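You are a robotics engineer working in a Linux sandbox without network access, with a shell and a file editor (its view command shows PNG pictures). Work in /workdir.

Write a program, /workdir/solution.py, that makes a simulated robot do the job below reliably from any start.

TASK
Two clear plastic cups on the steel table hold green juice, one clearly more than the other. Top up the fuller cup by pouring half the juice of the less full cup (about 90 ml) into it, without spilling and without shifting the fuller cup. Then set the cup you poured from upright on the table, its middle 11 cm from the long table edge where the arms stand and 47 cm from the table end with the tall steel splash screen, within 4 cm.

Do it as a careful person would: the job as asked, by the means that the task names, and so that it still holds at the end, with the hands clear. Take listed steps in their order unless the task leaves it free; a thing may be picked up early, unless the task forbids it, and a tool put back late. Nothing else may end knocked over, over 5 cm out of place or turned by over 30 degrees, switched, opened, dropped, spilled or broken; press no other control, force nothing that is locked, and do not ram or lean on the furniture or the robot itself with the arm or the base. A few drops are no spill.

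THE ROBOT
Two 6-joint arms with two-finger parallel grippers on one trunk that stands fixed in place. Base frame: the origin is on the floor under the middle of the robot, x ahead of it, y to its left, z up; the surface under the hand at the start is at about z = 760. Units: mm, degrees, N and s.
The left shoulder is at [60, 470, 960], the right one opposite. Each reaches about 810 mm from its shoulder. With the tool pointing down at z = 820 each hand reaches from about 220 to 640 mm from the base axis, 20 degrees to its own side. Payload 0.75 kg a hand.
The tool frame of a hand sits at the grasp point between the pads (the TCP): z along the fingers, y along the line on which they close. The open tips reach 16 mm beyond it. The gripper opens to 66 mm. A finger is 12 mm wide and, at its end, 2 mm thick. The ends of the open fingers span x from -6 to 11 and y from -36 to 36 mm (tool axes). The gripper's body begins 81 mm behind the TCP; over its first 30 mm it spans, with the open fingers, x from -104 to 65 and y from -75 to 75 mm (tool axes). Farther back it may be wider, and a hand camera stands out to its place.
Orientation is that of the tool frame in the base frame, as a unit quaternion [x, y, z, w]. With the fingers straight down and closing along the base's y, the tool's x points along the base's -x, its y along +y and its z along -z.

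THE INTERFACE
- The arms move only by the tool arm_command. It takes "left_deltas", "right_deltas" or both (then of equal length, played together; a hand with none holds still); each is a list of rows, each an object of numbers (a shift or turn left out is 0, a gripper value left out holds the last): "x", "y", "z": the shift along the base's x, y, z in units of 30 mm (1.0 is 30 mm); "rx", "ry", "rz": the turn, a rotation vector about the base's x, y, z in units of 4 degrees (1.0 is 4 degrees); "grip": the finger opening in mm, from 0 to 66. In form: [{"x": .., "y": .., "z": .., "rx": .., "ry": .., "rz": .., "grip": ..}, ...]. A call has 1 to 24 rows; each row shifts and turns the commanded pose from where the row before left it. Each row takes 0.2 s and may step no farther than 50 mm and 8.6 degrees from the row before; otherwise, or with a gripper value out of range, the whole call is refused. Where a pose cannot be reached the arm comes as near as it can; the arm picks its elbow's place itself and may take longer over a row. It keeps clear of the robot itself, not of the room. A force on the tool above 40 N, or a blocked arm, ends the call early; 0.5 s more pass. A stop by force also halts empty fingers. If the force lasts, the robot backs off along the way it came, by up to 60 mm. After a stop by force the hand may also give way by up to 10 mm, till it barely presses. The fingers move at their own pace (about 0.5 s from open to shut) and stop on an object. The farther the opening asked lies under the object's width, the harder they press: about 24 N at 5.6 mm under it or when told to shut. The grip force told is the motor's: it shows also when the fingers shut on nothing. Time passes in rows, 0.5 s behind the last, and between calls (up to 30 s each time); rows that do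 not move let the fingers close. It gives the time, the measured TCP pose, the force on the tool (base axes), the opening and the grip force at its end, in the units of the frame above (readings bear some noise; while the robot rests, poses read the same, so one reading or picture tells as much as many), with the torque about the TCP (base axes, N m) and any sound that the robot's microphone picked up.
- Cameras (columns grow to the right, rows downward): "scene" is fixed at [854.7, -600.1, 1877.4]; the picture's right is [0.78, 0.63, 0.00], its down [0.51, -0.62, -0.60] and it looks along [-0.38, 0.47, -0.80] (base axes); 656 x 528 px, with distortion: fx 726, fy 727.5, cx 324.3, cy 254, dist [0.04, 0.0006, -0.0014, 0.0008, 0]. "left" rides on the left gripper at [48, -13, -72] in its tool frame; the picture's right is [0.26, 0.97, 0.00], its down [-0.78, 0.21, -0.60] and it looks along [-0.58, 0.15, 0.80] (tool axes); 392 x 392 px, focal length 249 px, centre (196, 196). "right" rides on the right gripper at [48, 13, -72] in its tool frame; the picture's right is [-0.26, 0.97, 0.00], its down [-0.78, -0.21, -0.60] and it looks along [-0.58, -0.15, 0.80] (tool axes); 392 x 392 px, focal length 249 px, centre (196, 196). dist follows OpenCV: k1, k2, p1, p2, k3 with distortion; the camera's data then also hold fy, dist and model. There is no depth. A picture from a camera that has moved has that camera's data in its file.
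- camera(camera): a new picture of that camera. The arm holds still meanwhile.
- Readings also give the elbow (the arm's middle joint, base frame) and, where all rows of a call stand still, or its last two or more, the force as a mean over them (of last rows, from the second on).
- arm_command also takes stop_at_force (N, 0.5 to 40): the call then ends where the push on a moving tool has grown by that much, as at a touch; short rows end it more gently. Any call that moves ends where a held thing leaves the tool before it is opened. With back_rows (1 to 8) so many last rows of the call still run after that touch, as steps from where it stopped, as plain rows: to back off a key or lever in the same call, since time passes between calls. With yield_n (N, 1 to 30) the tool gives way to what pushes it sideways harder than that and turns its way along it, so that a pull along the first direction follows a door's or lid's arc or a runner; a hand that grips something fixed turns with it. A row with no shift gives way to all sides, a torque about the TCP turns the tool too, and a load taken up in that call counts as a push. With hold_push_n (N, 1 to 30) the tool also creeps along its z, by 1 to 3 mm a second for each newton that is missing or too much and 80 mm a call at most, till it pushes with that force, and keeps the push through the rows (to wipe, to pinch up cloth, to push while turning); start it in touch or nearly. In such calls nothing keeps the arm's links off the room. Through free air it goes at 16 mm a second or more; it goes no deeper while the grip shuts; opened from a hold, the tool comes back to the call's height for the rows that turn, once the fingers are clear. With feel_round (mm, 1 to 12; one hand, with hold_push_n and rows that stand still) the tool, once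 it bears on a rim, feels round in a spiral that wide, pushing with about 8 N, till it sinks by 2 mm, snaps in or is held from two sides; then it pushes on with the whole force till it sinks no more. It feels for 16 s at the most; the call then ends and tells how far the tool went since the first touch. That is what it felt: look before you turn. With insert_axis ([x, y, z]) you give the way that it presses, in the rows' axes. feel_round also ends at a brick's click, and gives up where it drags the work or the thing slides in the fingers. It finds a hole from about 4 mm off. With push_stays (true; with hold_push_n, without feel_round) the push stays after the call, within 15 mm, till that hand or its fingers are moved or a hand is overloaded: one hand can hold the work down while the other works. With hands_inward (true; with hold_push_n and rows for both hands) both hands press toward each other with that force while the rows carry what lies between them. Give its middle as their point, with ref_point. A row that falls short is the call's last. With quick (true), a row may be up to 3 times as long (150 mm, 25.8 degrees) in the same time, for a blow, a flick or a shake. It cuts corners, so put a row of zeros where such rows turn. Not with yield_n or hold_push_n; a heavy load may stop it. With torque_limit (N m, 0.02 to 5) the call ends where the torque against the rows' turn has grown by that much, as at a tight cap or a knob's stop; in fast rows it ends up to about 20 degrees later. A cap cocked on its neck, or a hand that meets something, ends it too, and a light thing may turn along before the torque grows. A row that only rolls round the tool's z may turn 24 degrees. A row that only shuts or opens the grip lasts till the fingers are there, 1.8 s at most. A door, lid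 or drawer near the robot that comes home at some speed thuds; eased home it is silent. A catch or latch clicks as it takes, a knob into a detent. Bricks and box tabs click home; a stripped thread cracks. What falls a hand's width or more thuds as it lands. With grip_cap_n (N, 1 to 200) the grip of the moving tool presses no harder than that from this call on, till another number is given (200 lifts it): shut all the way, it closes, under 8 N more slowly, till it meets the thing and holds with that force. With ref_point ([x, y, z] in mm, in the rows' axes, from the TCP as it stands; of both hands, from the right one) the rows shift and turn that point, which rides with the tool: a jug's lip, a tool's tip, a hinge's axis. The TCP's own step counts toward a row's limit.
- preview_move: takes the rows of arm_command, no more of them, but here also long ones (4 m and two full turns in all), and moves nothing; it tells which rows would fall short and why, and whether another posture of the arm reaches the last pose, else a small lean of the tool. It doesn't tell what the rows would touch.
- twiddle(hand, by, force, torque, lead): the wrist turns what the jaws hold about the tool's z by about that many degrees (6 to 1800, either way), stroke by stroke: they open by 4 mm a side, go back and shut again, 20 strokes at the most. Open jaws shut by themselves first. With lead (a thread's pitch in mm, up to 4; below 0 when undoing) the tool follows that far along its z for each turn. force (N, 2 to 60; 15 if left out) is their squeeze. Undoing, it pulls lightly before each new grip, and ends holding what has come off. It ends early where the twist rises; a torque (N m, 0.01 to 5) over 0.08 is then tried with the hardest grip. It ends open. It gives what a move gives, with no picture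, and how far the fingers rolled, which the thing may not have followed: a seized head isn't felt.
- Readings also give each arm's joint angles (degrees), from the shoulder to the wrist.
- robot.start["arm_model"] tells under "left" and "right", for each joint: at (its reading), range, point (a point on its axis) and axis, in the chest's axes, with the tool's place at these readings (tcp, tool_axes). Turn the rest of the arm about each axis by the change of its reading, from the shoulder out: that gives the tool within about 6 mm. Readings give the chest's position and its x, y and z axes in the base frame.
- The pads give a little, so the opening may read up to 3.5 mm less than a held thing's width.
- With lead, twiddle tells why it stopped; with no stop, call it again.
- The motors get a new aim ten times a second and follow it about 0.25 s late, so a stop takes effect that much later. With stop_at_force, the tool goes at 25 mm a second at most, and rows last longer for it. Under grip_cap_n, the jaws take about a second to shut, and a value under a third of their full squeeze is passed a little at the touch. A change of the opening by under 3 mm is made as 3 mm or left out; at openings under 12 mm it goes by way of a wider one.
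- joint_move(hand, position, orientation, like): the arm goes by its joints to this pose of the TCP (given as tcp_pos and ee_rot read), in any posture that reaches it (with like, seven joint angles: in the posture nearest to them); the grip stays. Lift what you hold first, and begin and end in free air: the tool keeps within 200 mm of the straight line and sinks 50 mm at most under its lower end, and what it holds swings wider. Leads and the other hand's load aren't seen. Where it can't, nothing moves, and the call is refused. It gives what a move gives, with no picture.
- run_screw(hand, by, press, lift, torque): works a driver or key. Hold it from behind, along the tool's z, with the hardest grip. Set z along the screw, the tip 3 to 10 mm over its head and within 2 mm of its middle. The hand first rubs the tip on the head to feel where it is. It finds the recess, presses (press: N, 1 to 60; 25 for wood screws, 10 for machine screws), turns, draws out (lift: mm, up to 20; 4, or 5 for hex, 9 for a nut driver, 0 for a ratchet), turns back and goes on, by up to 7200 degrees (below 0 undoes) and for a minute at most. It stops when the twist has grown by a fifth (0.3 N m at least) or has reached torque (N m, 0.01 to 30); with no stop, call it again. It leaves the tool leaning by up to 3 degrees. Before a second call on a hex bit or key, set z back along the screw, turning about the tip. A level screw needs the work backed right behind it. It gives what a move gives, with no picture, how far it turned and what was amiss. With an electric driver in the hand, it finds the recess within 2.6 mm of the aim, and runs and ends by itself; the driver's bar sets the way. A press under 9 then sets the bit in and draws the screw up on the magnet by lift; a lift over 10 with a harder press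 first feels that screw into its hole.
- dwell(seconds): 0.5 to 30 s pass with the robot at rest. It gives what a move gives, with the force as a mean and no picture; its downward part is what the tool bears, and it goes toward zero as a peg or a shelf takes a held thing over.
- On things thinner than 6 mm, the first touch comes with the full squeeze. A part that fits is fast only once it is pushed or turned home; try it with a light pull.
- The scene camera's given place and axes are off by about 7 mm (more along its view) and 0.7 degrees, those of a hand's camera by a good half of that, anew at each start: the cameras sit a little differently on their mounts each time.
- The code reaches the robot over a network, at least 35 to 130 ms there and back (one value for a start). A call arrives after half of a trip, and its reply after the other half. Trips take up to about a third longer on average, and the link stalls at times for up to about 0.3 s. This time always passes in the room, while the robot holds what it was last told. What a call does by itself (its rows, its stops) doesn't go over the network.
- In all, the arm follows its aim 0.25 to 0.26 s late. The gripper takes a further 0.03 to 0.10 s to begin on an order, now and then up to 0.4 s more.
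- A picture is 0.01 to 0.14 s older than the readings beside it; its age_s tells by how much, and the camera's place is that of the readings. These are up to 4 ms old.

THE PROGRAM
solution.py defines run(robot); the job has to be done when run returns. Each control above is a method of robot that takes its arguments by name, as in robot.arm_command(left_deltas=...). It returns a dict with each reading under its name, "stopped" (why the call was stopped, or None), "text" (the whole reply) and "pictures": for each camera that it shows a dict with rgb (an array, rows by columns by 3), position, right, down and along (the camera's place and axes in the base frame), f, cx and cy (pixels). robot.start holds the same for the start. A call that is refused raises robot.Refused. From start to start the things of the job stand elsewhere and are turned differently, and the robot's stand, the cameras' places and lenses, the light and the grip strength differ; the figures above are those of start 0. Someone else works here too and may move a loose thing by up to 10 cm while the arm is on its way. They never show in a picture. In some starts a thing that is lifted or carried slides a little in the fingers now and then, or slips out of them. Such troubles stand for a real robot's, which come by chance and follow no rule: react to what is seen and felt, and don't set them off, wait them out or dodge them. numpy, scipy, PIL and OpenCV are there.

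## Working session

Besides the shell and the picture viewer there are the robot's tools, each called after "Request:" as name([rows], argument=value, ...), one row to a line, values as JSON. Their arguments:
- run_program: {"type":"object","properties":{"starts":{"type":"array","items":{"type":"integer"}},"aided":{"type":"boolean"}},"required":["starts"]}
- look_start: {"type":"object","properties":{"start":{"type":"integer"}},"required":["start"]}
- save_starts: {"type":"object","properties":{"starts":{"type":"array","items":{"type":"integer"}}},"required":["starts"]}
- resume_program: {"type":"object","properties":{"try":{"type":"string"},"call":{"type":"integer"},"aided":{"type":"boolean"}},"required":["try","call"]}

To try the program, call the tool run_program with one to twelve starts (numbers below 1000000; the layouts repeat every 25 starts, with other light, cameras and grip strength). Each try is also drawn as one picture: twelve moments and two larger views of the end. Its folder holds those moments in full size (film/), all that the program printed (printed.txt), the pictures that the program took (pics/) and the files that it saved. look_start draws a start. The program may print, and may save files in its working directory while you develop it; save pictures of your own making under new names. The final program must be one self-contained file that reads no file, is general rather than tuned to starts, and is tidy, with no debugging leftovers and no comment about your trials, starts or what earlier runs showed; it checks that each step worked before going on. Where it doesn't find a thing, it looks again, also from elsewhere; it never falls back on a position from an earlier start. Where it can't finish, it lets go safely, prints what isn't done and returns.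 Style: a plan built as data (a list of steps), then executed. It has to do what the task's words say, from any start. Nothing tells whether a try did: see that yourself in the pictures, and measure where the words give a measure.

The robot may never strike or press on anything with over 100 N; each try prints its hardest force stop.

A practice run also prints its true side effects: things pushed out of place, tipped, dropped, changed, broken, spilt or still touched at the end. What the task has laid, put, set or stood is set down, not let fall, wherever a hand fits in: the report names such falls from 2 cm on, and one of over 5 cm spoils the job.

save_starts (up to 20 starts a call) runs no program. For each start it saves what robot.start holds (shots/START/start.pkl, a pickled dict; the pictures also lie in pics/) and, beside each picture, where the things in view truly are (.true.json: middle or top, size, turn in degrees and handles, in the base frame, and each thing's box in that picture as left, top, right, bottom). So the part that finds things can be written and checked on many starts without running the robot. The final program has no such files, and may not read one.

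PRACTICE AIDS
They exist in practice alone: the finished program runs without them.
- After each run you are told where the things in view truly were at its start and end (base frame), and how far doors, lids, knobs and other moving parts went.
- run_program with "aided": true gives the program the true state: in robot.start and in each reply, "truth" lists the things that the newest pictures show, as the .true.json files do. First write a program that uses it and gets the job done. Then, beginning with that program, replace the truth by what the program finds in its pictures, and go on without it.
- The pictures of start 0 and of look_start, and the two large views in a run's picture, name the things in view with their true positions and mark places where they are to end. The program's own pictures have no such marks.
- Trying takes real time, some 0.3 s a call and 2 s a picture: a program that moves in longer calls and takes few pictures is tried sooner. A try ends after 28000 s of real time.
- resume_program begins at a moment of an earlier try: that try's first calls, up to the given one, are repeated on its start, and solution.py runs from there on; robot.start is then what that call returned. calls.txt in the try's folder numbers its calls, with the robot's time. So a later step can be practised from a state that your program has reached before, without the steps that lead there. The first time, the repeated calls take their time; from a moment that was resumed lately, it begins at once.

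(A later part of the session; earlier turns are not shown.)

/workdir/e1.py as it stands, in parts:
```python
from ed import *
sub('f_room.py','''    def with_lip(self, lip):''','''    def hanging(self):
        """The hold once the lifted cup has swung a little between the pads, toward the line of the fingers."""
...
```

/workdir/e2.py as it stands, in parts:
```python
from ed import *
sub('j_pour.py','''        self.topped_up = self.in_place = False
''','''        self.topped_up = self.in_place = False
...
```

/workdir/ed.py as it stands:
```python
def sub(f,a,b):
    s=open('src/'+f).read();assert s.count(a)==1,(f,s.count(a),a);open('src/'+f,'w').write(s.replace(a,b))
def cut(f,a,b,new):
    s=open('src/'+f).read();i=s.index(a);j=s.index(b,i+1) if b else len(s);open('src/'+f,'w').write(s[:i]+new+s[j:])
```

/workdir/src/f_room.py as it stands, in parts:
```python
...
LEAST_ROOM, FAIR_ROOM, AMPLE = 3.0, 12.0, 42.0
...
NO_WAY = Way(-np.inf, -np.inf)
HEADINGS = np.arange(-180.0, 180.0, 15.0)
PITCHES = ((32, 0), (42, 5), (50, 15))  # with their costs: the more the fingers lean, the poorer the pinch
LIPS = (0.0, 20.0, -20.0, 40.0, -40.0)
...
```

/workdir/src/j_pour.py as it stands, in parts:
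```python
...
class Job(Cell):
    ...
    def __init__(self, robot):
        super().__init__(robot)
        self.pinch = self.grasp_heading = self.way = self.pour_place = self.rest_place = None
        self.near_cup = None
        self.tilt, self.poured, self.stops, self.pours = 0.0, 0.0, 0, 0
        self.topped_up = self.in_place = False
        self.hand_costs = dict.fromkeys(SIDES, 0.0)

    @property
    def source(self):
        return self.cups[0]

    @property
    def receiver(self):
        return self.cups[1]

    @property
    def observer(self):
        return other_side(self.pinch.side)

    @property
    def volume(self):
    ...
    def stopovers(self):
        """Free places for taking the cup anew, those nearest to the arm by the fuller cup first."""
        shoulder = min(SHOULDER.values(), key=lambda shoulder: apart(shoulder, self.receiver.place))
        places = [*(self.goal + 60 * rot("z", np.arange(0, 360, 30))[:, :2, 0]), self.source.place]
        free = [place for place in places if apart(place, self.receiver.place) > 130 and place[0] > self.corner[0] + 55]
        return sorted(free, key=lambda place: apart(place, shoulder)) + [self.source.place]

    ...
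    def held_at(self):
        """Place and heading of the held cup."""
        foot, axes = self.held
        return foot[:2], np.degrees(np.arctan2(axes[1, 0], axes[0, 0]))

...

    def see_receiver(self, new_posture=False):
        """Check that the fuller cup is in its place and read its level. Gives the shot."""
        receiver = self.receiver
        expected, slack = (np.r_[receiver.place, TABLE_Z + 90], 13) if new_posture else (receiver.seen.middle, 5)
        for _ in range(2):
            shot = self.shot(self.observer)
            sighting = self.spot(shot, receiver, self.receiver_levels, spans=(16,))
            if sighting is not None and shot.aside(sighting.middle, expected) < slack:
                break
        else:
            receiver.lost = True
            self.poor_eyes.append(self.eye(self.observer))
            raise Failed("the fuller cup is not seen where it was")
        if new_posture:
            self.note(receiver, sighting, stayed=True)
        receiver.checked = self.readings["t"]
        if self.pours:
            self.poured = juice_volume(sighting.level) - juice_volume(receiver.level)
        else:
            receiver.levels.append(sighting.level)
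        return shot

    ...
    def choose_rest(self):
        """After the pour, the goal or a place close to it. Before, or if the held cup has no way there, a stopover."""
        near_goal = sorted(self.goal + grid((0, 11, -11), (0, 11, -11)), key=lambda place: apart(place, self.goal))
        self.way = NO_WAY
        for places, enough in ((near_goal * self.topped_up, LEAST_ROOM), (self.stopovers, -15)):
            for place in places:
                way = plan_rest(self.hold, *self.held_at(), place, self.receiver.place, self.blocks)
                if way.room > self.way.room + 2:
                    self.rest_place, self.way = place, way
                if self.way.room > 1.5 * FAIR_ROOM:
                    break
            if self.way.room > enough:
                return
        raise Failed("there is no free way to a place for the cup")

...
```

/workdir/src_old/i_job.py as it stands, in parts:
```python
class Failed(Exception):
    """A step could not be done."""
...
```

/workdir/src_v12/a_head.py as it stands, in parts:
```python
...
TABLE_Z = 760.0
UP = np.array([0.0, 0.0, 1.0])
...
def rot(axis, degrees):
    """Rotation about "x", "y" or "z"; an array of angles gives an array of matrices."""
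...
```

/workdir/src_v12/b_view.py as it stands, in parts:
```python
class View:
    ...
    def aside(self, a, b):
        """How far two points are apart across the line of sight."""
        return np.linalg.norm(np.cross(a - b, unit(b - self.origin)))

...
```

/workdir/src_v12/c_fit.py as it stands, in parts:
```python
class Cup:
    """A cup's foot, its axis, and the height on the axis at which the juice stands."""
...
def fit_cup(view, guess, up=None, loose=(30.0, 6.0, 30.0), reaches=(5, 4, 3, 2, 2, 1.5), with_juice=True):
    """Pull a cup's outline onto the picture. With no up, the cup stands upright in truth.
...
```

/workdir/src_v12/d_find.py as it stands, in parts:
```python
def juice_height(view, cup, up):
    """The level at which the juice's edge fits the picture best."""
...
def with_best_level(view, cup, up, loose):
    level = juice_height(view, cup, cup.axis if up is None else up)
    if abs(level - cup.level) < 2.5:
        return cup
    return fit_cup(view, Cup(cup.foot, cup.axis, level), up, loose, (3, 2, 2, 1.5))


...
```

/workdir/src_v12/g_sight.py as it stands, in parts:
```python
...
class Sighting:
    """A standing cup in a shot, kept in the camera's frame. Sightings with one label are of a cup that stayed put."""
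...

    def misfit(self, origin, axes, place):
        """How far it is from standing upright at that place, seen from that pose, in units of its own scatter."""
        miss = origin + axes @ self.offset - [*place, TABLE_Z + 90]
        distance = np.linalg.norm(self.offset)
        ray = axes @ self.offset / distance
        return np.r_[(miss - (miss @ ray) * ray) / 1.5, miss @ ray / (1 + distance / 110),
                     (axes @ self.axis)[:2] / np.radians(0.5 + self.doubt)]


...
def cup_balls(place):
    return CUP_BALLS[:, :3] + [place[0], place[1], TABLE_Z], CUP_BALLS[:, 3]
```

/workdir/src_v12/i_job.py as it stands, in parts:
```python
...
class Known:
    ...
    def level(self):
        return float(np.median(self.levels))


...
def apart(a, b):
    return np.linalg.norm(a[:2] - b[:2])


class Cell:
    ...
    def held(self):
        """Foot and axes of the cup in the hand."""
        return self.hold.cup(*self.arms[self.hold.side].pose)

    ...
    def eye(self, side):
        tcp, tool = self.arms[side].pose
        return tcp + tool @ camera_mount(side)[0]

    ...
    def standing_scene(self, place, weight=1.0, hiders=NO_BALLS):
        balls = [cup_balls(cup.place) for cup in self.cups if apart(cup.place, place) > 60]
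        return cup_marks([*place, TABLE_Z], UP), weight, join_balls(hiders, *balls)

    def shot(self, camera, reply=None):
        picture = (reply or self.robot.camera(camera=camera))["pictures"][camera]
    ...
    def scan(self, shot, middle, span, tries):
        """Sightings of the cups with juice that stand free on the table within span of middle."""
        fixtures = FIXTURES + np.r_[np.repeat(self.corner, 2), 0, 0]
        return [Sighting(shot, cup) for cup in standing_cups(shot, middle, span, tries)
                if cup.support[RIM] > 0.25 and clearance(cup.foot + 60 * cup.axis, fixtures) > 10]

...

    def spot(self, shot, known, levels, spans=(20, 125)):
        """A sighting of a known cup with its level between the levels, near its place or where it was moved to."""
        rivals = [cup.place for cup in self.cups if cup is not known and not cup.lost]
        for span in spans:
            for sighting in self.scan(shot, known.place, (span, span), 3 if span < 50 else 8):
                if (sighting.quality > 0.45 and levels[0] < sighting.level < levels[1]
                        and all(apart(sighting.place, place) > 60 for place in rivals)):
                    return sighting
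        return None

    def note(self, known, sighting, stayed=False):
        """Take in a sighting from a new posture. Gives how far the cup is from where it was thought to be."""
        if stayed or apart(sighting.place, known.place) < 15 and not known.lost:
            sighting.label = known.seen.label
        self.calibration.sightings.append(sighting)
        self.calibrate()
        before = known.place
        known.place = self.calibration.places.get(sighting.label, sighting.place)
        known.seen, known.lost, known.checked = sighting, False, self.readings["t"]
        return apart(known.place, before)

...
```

```bash
cd /workdir; cat > e3.py <<'E'
from ed import *
open('src/d_find.py','a').write('''

def same_cup(view, guess, loose):
    """A standing cup, fitted from where it is thought to be. Juice seen beside it does not count against it."""
    starts = [(guess, (9, 6, 4, 3, 2, 2, 1.5)),
              (Cup(guess.foot, guess.axis, juice_height(view, guess, guess.axis)), (3, 2, 2, 1.5))]
    cups = [with_best_level(view, fit_cup(view, start, None, loose, reaches), None, loose) for start, reaches in starts]
    for cup in cups:
        cup.apart = 1.0
    return max(cups, key=quality)
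''')
sub('f_room.py','PITCHES = ((32, 0), (42, 5), (50, 15))','PITCHES = ((32, 0), (42, 10), (50, 22))')
E
python3 e3.py; python3 t16.py
```

```text
011_start310
  a |74.1 74.2 74.2 74.2 74.1 74.2 74.9 76.5 80.2 84.9 87.8 90.8 92.0 92.5
  b |74.1 74.2 74.3 74.2 74.2 74.3 74.8 76.6 80.3 84.9 87.8 90.8 92.0 92.5
  q min 0.76 aside max 6.8
011_start319
  a |73.8 74.0 73.0 ---- 73.6 74.6 74.9 75.5 80.2 85.2 87.3 91.5 92.7
  b |73.8 73.9 73.5 73.7 73.7 74.5 75.0 75.5 80.4 85.1 87.4 91.4 92.5
  q min 0.58 aside max 2.3
011_start402
  a |73.9 74.0 74.1 74.1 74.1 74.2 74.8 77.7 81.8 86.2 88.9 90.9 91.9 91.8
  b |74.0 74.0 74.1 74.0 74.1 74.1 74.9 77.7 81.7 86.0 88.8 91.0 91.9 91.8
  q min 0.87 aside max 5.2
011_start403
  a |73.7 73.9 73.7 73.8 73.8 73.7 74.5 75.4 79.5 84.1 87.6 90.1 91.5 91.9
  b |73.8 73.8 73.7 73.8 73.9 73.7 74.6 75.5 79.6 84.0 87.5 90.2 91.6 91.8
  q min 0.85 aside max 5.1
011_start408
  a |73.7 73.5 73.9 ---- ---- |73.9 |73.7 73.8 73.7 73.7 73.7 73.5 73.6 75.6 79.5 83.5 87.4 89.1 90.9 91.5
  b |73.6 73.5 73.9 73.9 73.8 |73.9 |73.7 73.8 73.7 73.7 73.7 73.6 73.6 75.6 79.5 83.6 87.4 89.1 90.9 91.4
  q min 0.69 aside max 3.8
011_start409
  a |74.3 74.3 74.3 74.4 74.4 74.4 74.5 77.2 80.9 85.1 89.2 90.8 90.6 91.2 91.6 92.4 93.3
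  b |74.2 74.3 74.3 74.4 74.4 74.5 74.6 77.2 80.9 85.2 89.2 90.8 90.7 91.2 91.6 92.4 93.3
  q min 0.78 aside max 5.6
011_start411
  a |73.7 73.3 73.7 73.6 73.6 73.5 74.5 77.0 80.8 84.6 88.8 90.3 91.7 91.1
  b |73.6 73.3 73.7 73.7 73.6 73.4 74.6 76.8 80.8 84.6 88.8 90.5 91.6 91.2
  q min 0.54 aside max 5.9
011_start413
  a |73.8 |73.9 |74.4 |74.0 74.1 74.1 74.0 |73.8 73.7 73.4 73.7 73.6 73.8 73.8 75.4 78.3 82.2 87.1 89.5 90.4 90.7 91.4 91.0
  b |73.8 |74.0 |74.4 |74.0 74.1 74.1 73.9 |73.9 73.8 73.5 73.7 73.7 73.8 73.7 75.6 78.4 82.3 87.1 89.6 90.4 90.7 91.4 91.0
  q min 0.81 aside max 4.2
011_start415
  a |73.8 73.9 73.8 74.0 73.9 73.8 75.9 79.1 84.0 87.8 90.1 91.5 91.1
  b |73.8 73.8 73.7 73.9 73.9 73.8 75.9 79.1 84.0 87.9 90.2 91.6 91.1
  q min 0.82 aside max 5.4
011_start418
  a |74.2 73.9 ---- ---- ---- |73.8 |73.5 73.5 73.3 73.2 73.5 73.5 73.6 75.7 79.8 84.1 88.1 90.3 90.5 90.7 91.6 92.0
  b |74.2 74.0 73.9 73.8 74.0 |73.7 |73.4 73.5 73.4 73.2 73.5 73.5 73.6 75.6 79.9 84.0 88.1 90.2 90.5 90.5 91.6 91.9
  q min 0.73 aside max 6.2
011_start420
  a |74.1 74.0 73.6 73.7 |74.0 74.1 74.0 74.0 74.1 74.0 75.4 78.4 82.7 86.9 88.6 90.1 91.2 92.6 92.4
  b |74.1 74.1 110.0 97.9 |74.0 74.2 74.0 74.0 74.1 74.1 75.3 78.2 82.6 86.8 88.6 90.1 91.2 92.6 92.3
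  q min 0.11 aside max 5.0
011_start421
  a |74.2 73.8 ---- ---- ---- |- |73.6 |73.8 73.8 73.8 73.5 74.0 73.6 73.8 76.3 79.7 83.8 88.0 89.9 90.6 91.8 92.0
  b |74.2 73.9 74.2 74.1 74.2 |24.9 |73.6 |73.8 73.8 73.8 73.7 73.9 73.6 73.6 76.3 79.7 83.8 88.0 89.9 90.5 91.7 92.0
  q min 0.37 aside max 6.8
014_start506
  a |73.7 73.7 73.7 |- |74.5 |73.5 73.6 73.5 73.2 73.4 73.5 73.6 74.7 77.9 82.2 86.5 88.4 90.1 91.6 92.6
  b |73.7 73.8 73.7 |67.5 |74.4 |73.5 73.6 73.5 73.1 73.5 73.6 73.5 74.7 78.0 82.3 86.7 88.4 90.1 91.6 92.6
  q min 0.19 aside max 5.2
014_start507
  a |74.0 73.8 ---- ---- ---- |- |74.2 |74.1 |73.8 |73.7 73.7 73.7 73.8 73.6 73.6 73.8 76.5 80.6 84.5 88.5 90.7 91.7 91.4
  b |74.0 74.0 73.9 74.0 74.0 |23.7 |74.2 |74.2 |73.8 |73.7 73.7 73.8 73.8 73.6 73.7 73.9 76.6 80.7 84.5 88.6 90.7 91.7 91.4
  q min 0.38 aside max 4.1
014_start511
  a |73.6 73.4 73.7 73.5 73.6 73.6 73.6 74.8 76.5 80.5 84.7 88.1 90.7 91.1
  b |73.6 73.4 73.7 73.5 73.7 73.6 73.6 74.7 76.5 80.5 84.7 88.2 90.9 91.1
  q min 0.73 aside max 6.6
014_start516
  a |74.1 74.2 74.2 74.3 74.4 74.1 74.3 76.5 81.6 84.3 88.1 91.0 91.7 92.5 93.1
  b |74.1 74.2 74.2 74.3 74.4 74.1 74.4 76.4 81.8 84.3 88.1 91.1 91.8 92.6 93.2
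  q min 0.77 aside max 4.3
014_start519
  a |74.9 |74.9 |73.9 74.0 73.7 73.7 73.6 73.6 73.6 75.2 78.7 83.2 86.7 89.7 91.6 91.7
  b |74.9 |75.0 |73.8 74.0 73.7 73.8 73.6 73.7 73.6 75.2 78.6 83.2 86.8 89.7 91.7 91.8
  q min 0.50 aside max 4.0
014_start520
  a |- ---- ---- |73.6 |72.5 72.6 71.7 |73.7 |73.7 |73.3 73.3 ---- 73.0 |73.6 |73.3 |73.1 |73.0 |73.7 |74.6 74.4
  b |74.3 74.2 74.2 |73.6 |74.0 72.7 72.3 |73.7 |73.7 |73.4 73.3 72.9 73.4 |73.5 |73.3 |73.0 |73.1 |73.7 |74.6 74.3
  q min 0.48 aside max 3.8
014_start523
  a |74.4 74.5 74.5 |73.9 74.0 74.1 74.4 74.1 74.1 74.2 78.4 82.6 86.7 89.7 91.0 91.5 92.2 92.4
  b |74.4 74.5 74.5 |74.0 74.0 74.1 74.4 74.1 74.0 74.2 78.4 82.6 86.8 89.6 91.1 91.5 92.2 92.4
  q min 0.93 aside max 3.8
014_start524
  a |74.1 74.2 72.5 73.8 |73.8 |73.7 |74.6 74.3 74.4 74.2 74.1 74.6 75.2 77.9 82.4 86.6 89.2 90.2 91.7 92.2
  b |74.1 74.1 74.2 73.8 |73.8 |73.8 |74.5 74.3 74.4 74.2 74.1 74.6 75.3 77.9 82.4 86.6 89.3 90.2 91.7 92.2
  q min 0.73 aside max 7.7
```

```bash
cd /workdir; cat > e4.py <<'E'
from ed import *
cut('j_pour.py','    def see_receiver(','        if new_posture:\n            self.note','''    def see_receiver(self, new_posture=False):
        """Check that the fuller cup is in its place and read its level. Gives the shot."""
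        receiver, (low, high) = self.receiver, self.receiver_levels
        guess, loose, slack = receiver.seen.cup, (2.0, 1.0, 30.0), 5
        if new_posture:
            guess, loose, slack = Cup([*receiver.place, TABLE_Z], UP, guess.level), (8.0, 3.0, 30.0), 16
        for _ in range(2):
            shot = self.shot(self.observer)
            sightings = [Sighting(shot, same_cup(shot, guess, loose)), *self.scan(shot, receiver.place, (16, 16), 3)]
            sighting = max(sightings, key=lambda sighting: sighting.quality * (low < sighting.level < high))
            if (sighting.quality > 0.47 and low < sighting.level < high
                    and shot.aside(sighting.middle, guess.foot + 90 * guess.axis) < slack):
                break
        else:
            receiver.lost = True
            self.poor_eyes.append(self.eye(self.observer))
            raise Failed("the fuller cup is not seen where it was")
''')
sub('g_sight.py','''    def misfit(self, origin''','''    @property
    def cup(self):
        axis = self.shot.axes @ self.axis
        return Cup(self.middle - 90 * axis, axis, self.level)

    def misfit(self, origin''')
cut('i_job.py','    def spot(','    def note(','''    def spot(self, shot, known, levels):
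        """A sighting of a known cup with its level between the levels, near its place or where it was moved to."""
        rivals = [cup.place for cup in self.cups if cup is not known and not cup.lost]
        if self.hold is not None:
            rivals = [self.held[0]]
        for span, tries, least in ((20, 3, 0.45), (125, 8, 0.5)):
            for sighting in self.scan(shot, known.place, (span, span), tries):
                if (sighting.quality > least and levels[0] < sighting.level < levels[1]
                        and all(apart(sighting.place, place) > 60 for place in rivals)):
                    return sighting
        return None

''')
sub('i_job.py','''        balls = [cup_balls(cup.place) for cup in self.cups if apart(cup.place, place) > 60]
''','''        balls = [cup_balls(cup.place) for cup in self.cups if apart(cup.place, place) > 60]
        if self.hold is not None:
            balls = [self.hold.balls(*self.held)]
''')
sub('j_pour.py','''        places = [*(self.goal + 60 * rot("z", np.arange(0, 360, 30))[:, :2, 0]), self.source.place]
''','''        places = [*(self.goal + 60 * rot("z", np.arange(0, 360, 30))[:, :2, 0]), self.source.place]
''')
sub('j_pour.py','''        self.way = NO_WAY
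        for places, enough in ((near_goal * self.topped_up, LEAST_ROOM), (self.stopovers, -15)):
''','''        self.way = NO_WAY
        for places, enough in ((near_goal * self.topped_up, LEAST_ROOM), (self.stopovers, LEAST_ROOM),
                               ([self.held_at()[0]], -15)):
''')
E
python3 e4.py; grep -n "spans" src/*.py; python3 t13.py 0 1 2
```

```text
75 cases
0/0 r42 pour42 rest42@0 3s
1/0 r33 pour42 rest42@0 1s
2/0 r33 pour42 rest42@0 2s
3/0 r33 pour37 rest42@0 2s
4/0 r33 pour28 rest42@0 2s
5/0 r33 pour42 rest42@0 2s
6/0 l42 pour25 rest42@0 3s
7/0 r42 pour42 rest42@0 2s
8/0 r42 pour37 rest41@0 3s
9/0 r42 pour27 rest28@0 7s
10/0 r42 pour40 rest42@0 3s
11/0 r42 pour19 rest19@0 4s
12/0 r33 pour27 rest42@0 2s
13/0 r33 pour42 rest42@0 2s
14/0 l42 pour31 rest31@0 1s
15/0 r42 pour34 rest37@0 1s
16/0 r42 pour42 rest42@0 2s
17/0 l33 pour23 rest32@0 1s
18/0 r42 pour42 rest42@0 2s
19/0 r50 pour27 rest38@0 1s
20/0 r42 pour26 rest28@0 5s
21/0 r42 pour27 rest42@0 2s
22/0 r42 pour28 rest28@0 1s
23/0 r50 pour21 rest21@0 8s
24/0 l50 pour19 rest42@0 2s
19/1 [561.  79.][469. -99.][360.  70.] l33 rest42@60, r33 pour28 rest42@0 2s
6/2 [391. 170.][482. -88.][360. 120.] l33 rest42@60, r42 pour28 rest28@0 4s
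8/2 [348.  38.][ 592. -139.][410.  70.] l33 rest42@60, r50 pour12 rest36@0 9s
16/2 [354.  42.][ 568. -169.][360.  70.] l33 rest42@60, l33 rest42@60, l33 rest42@60, l33 rest42@60, l33 rest42@60, LOOP 20s
```

```bash
cd /workdir; cat src/*.py dev_tail.py > solution.py; python3 -c "import solution"
```

```text
(no output)
```

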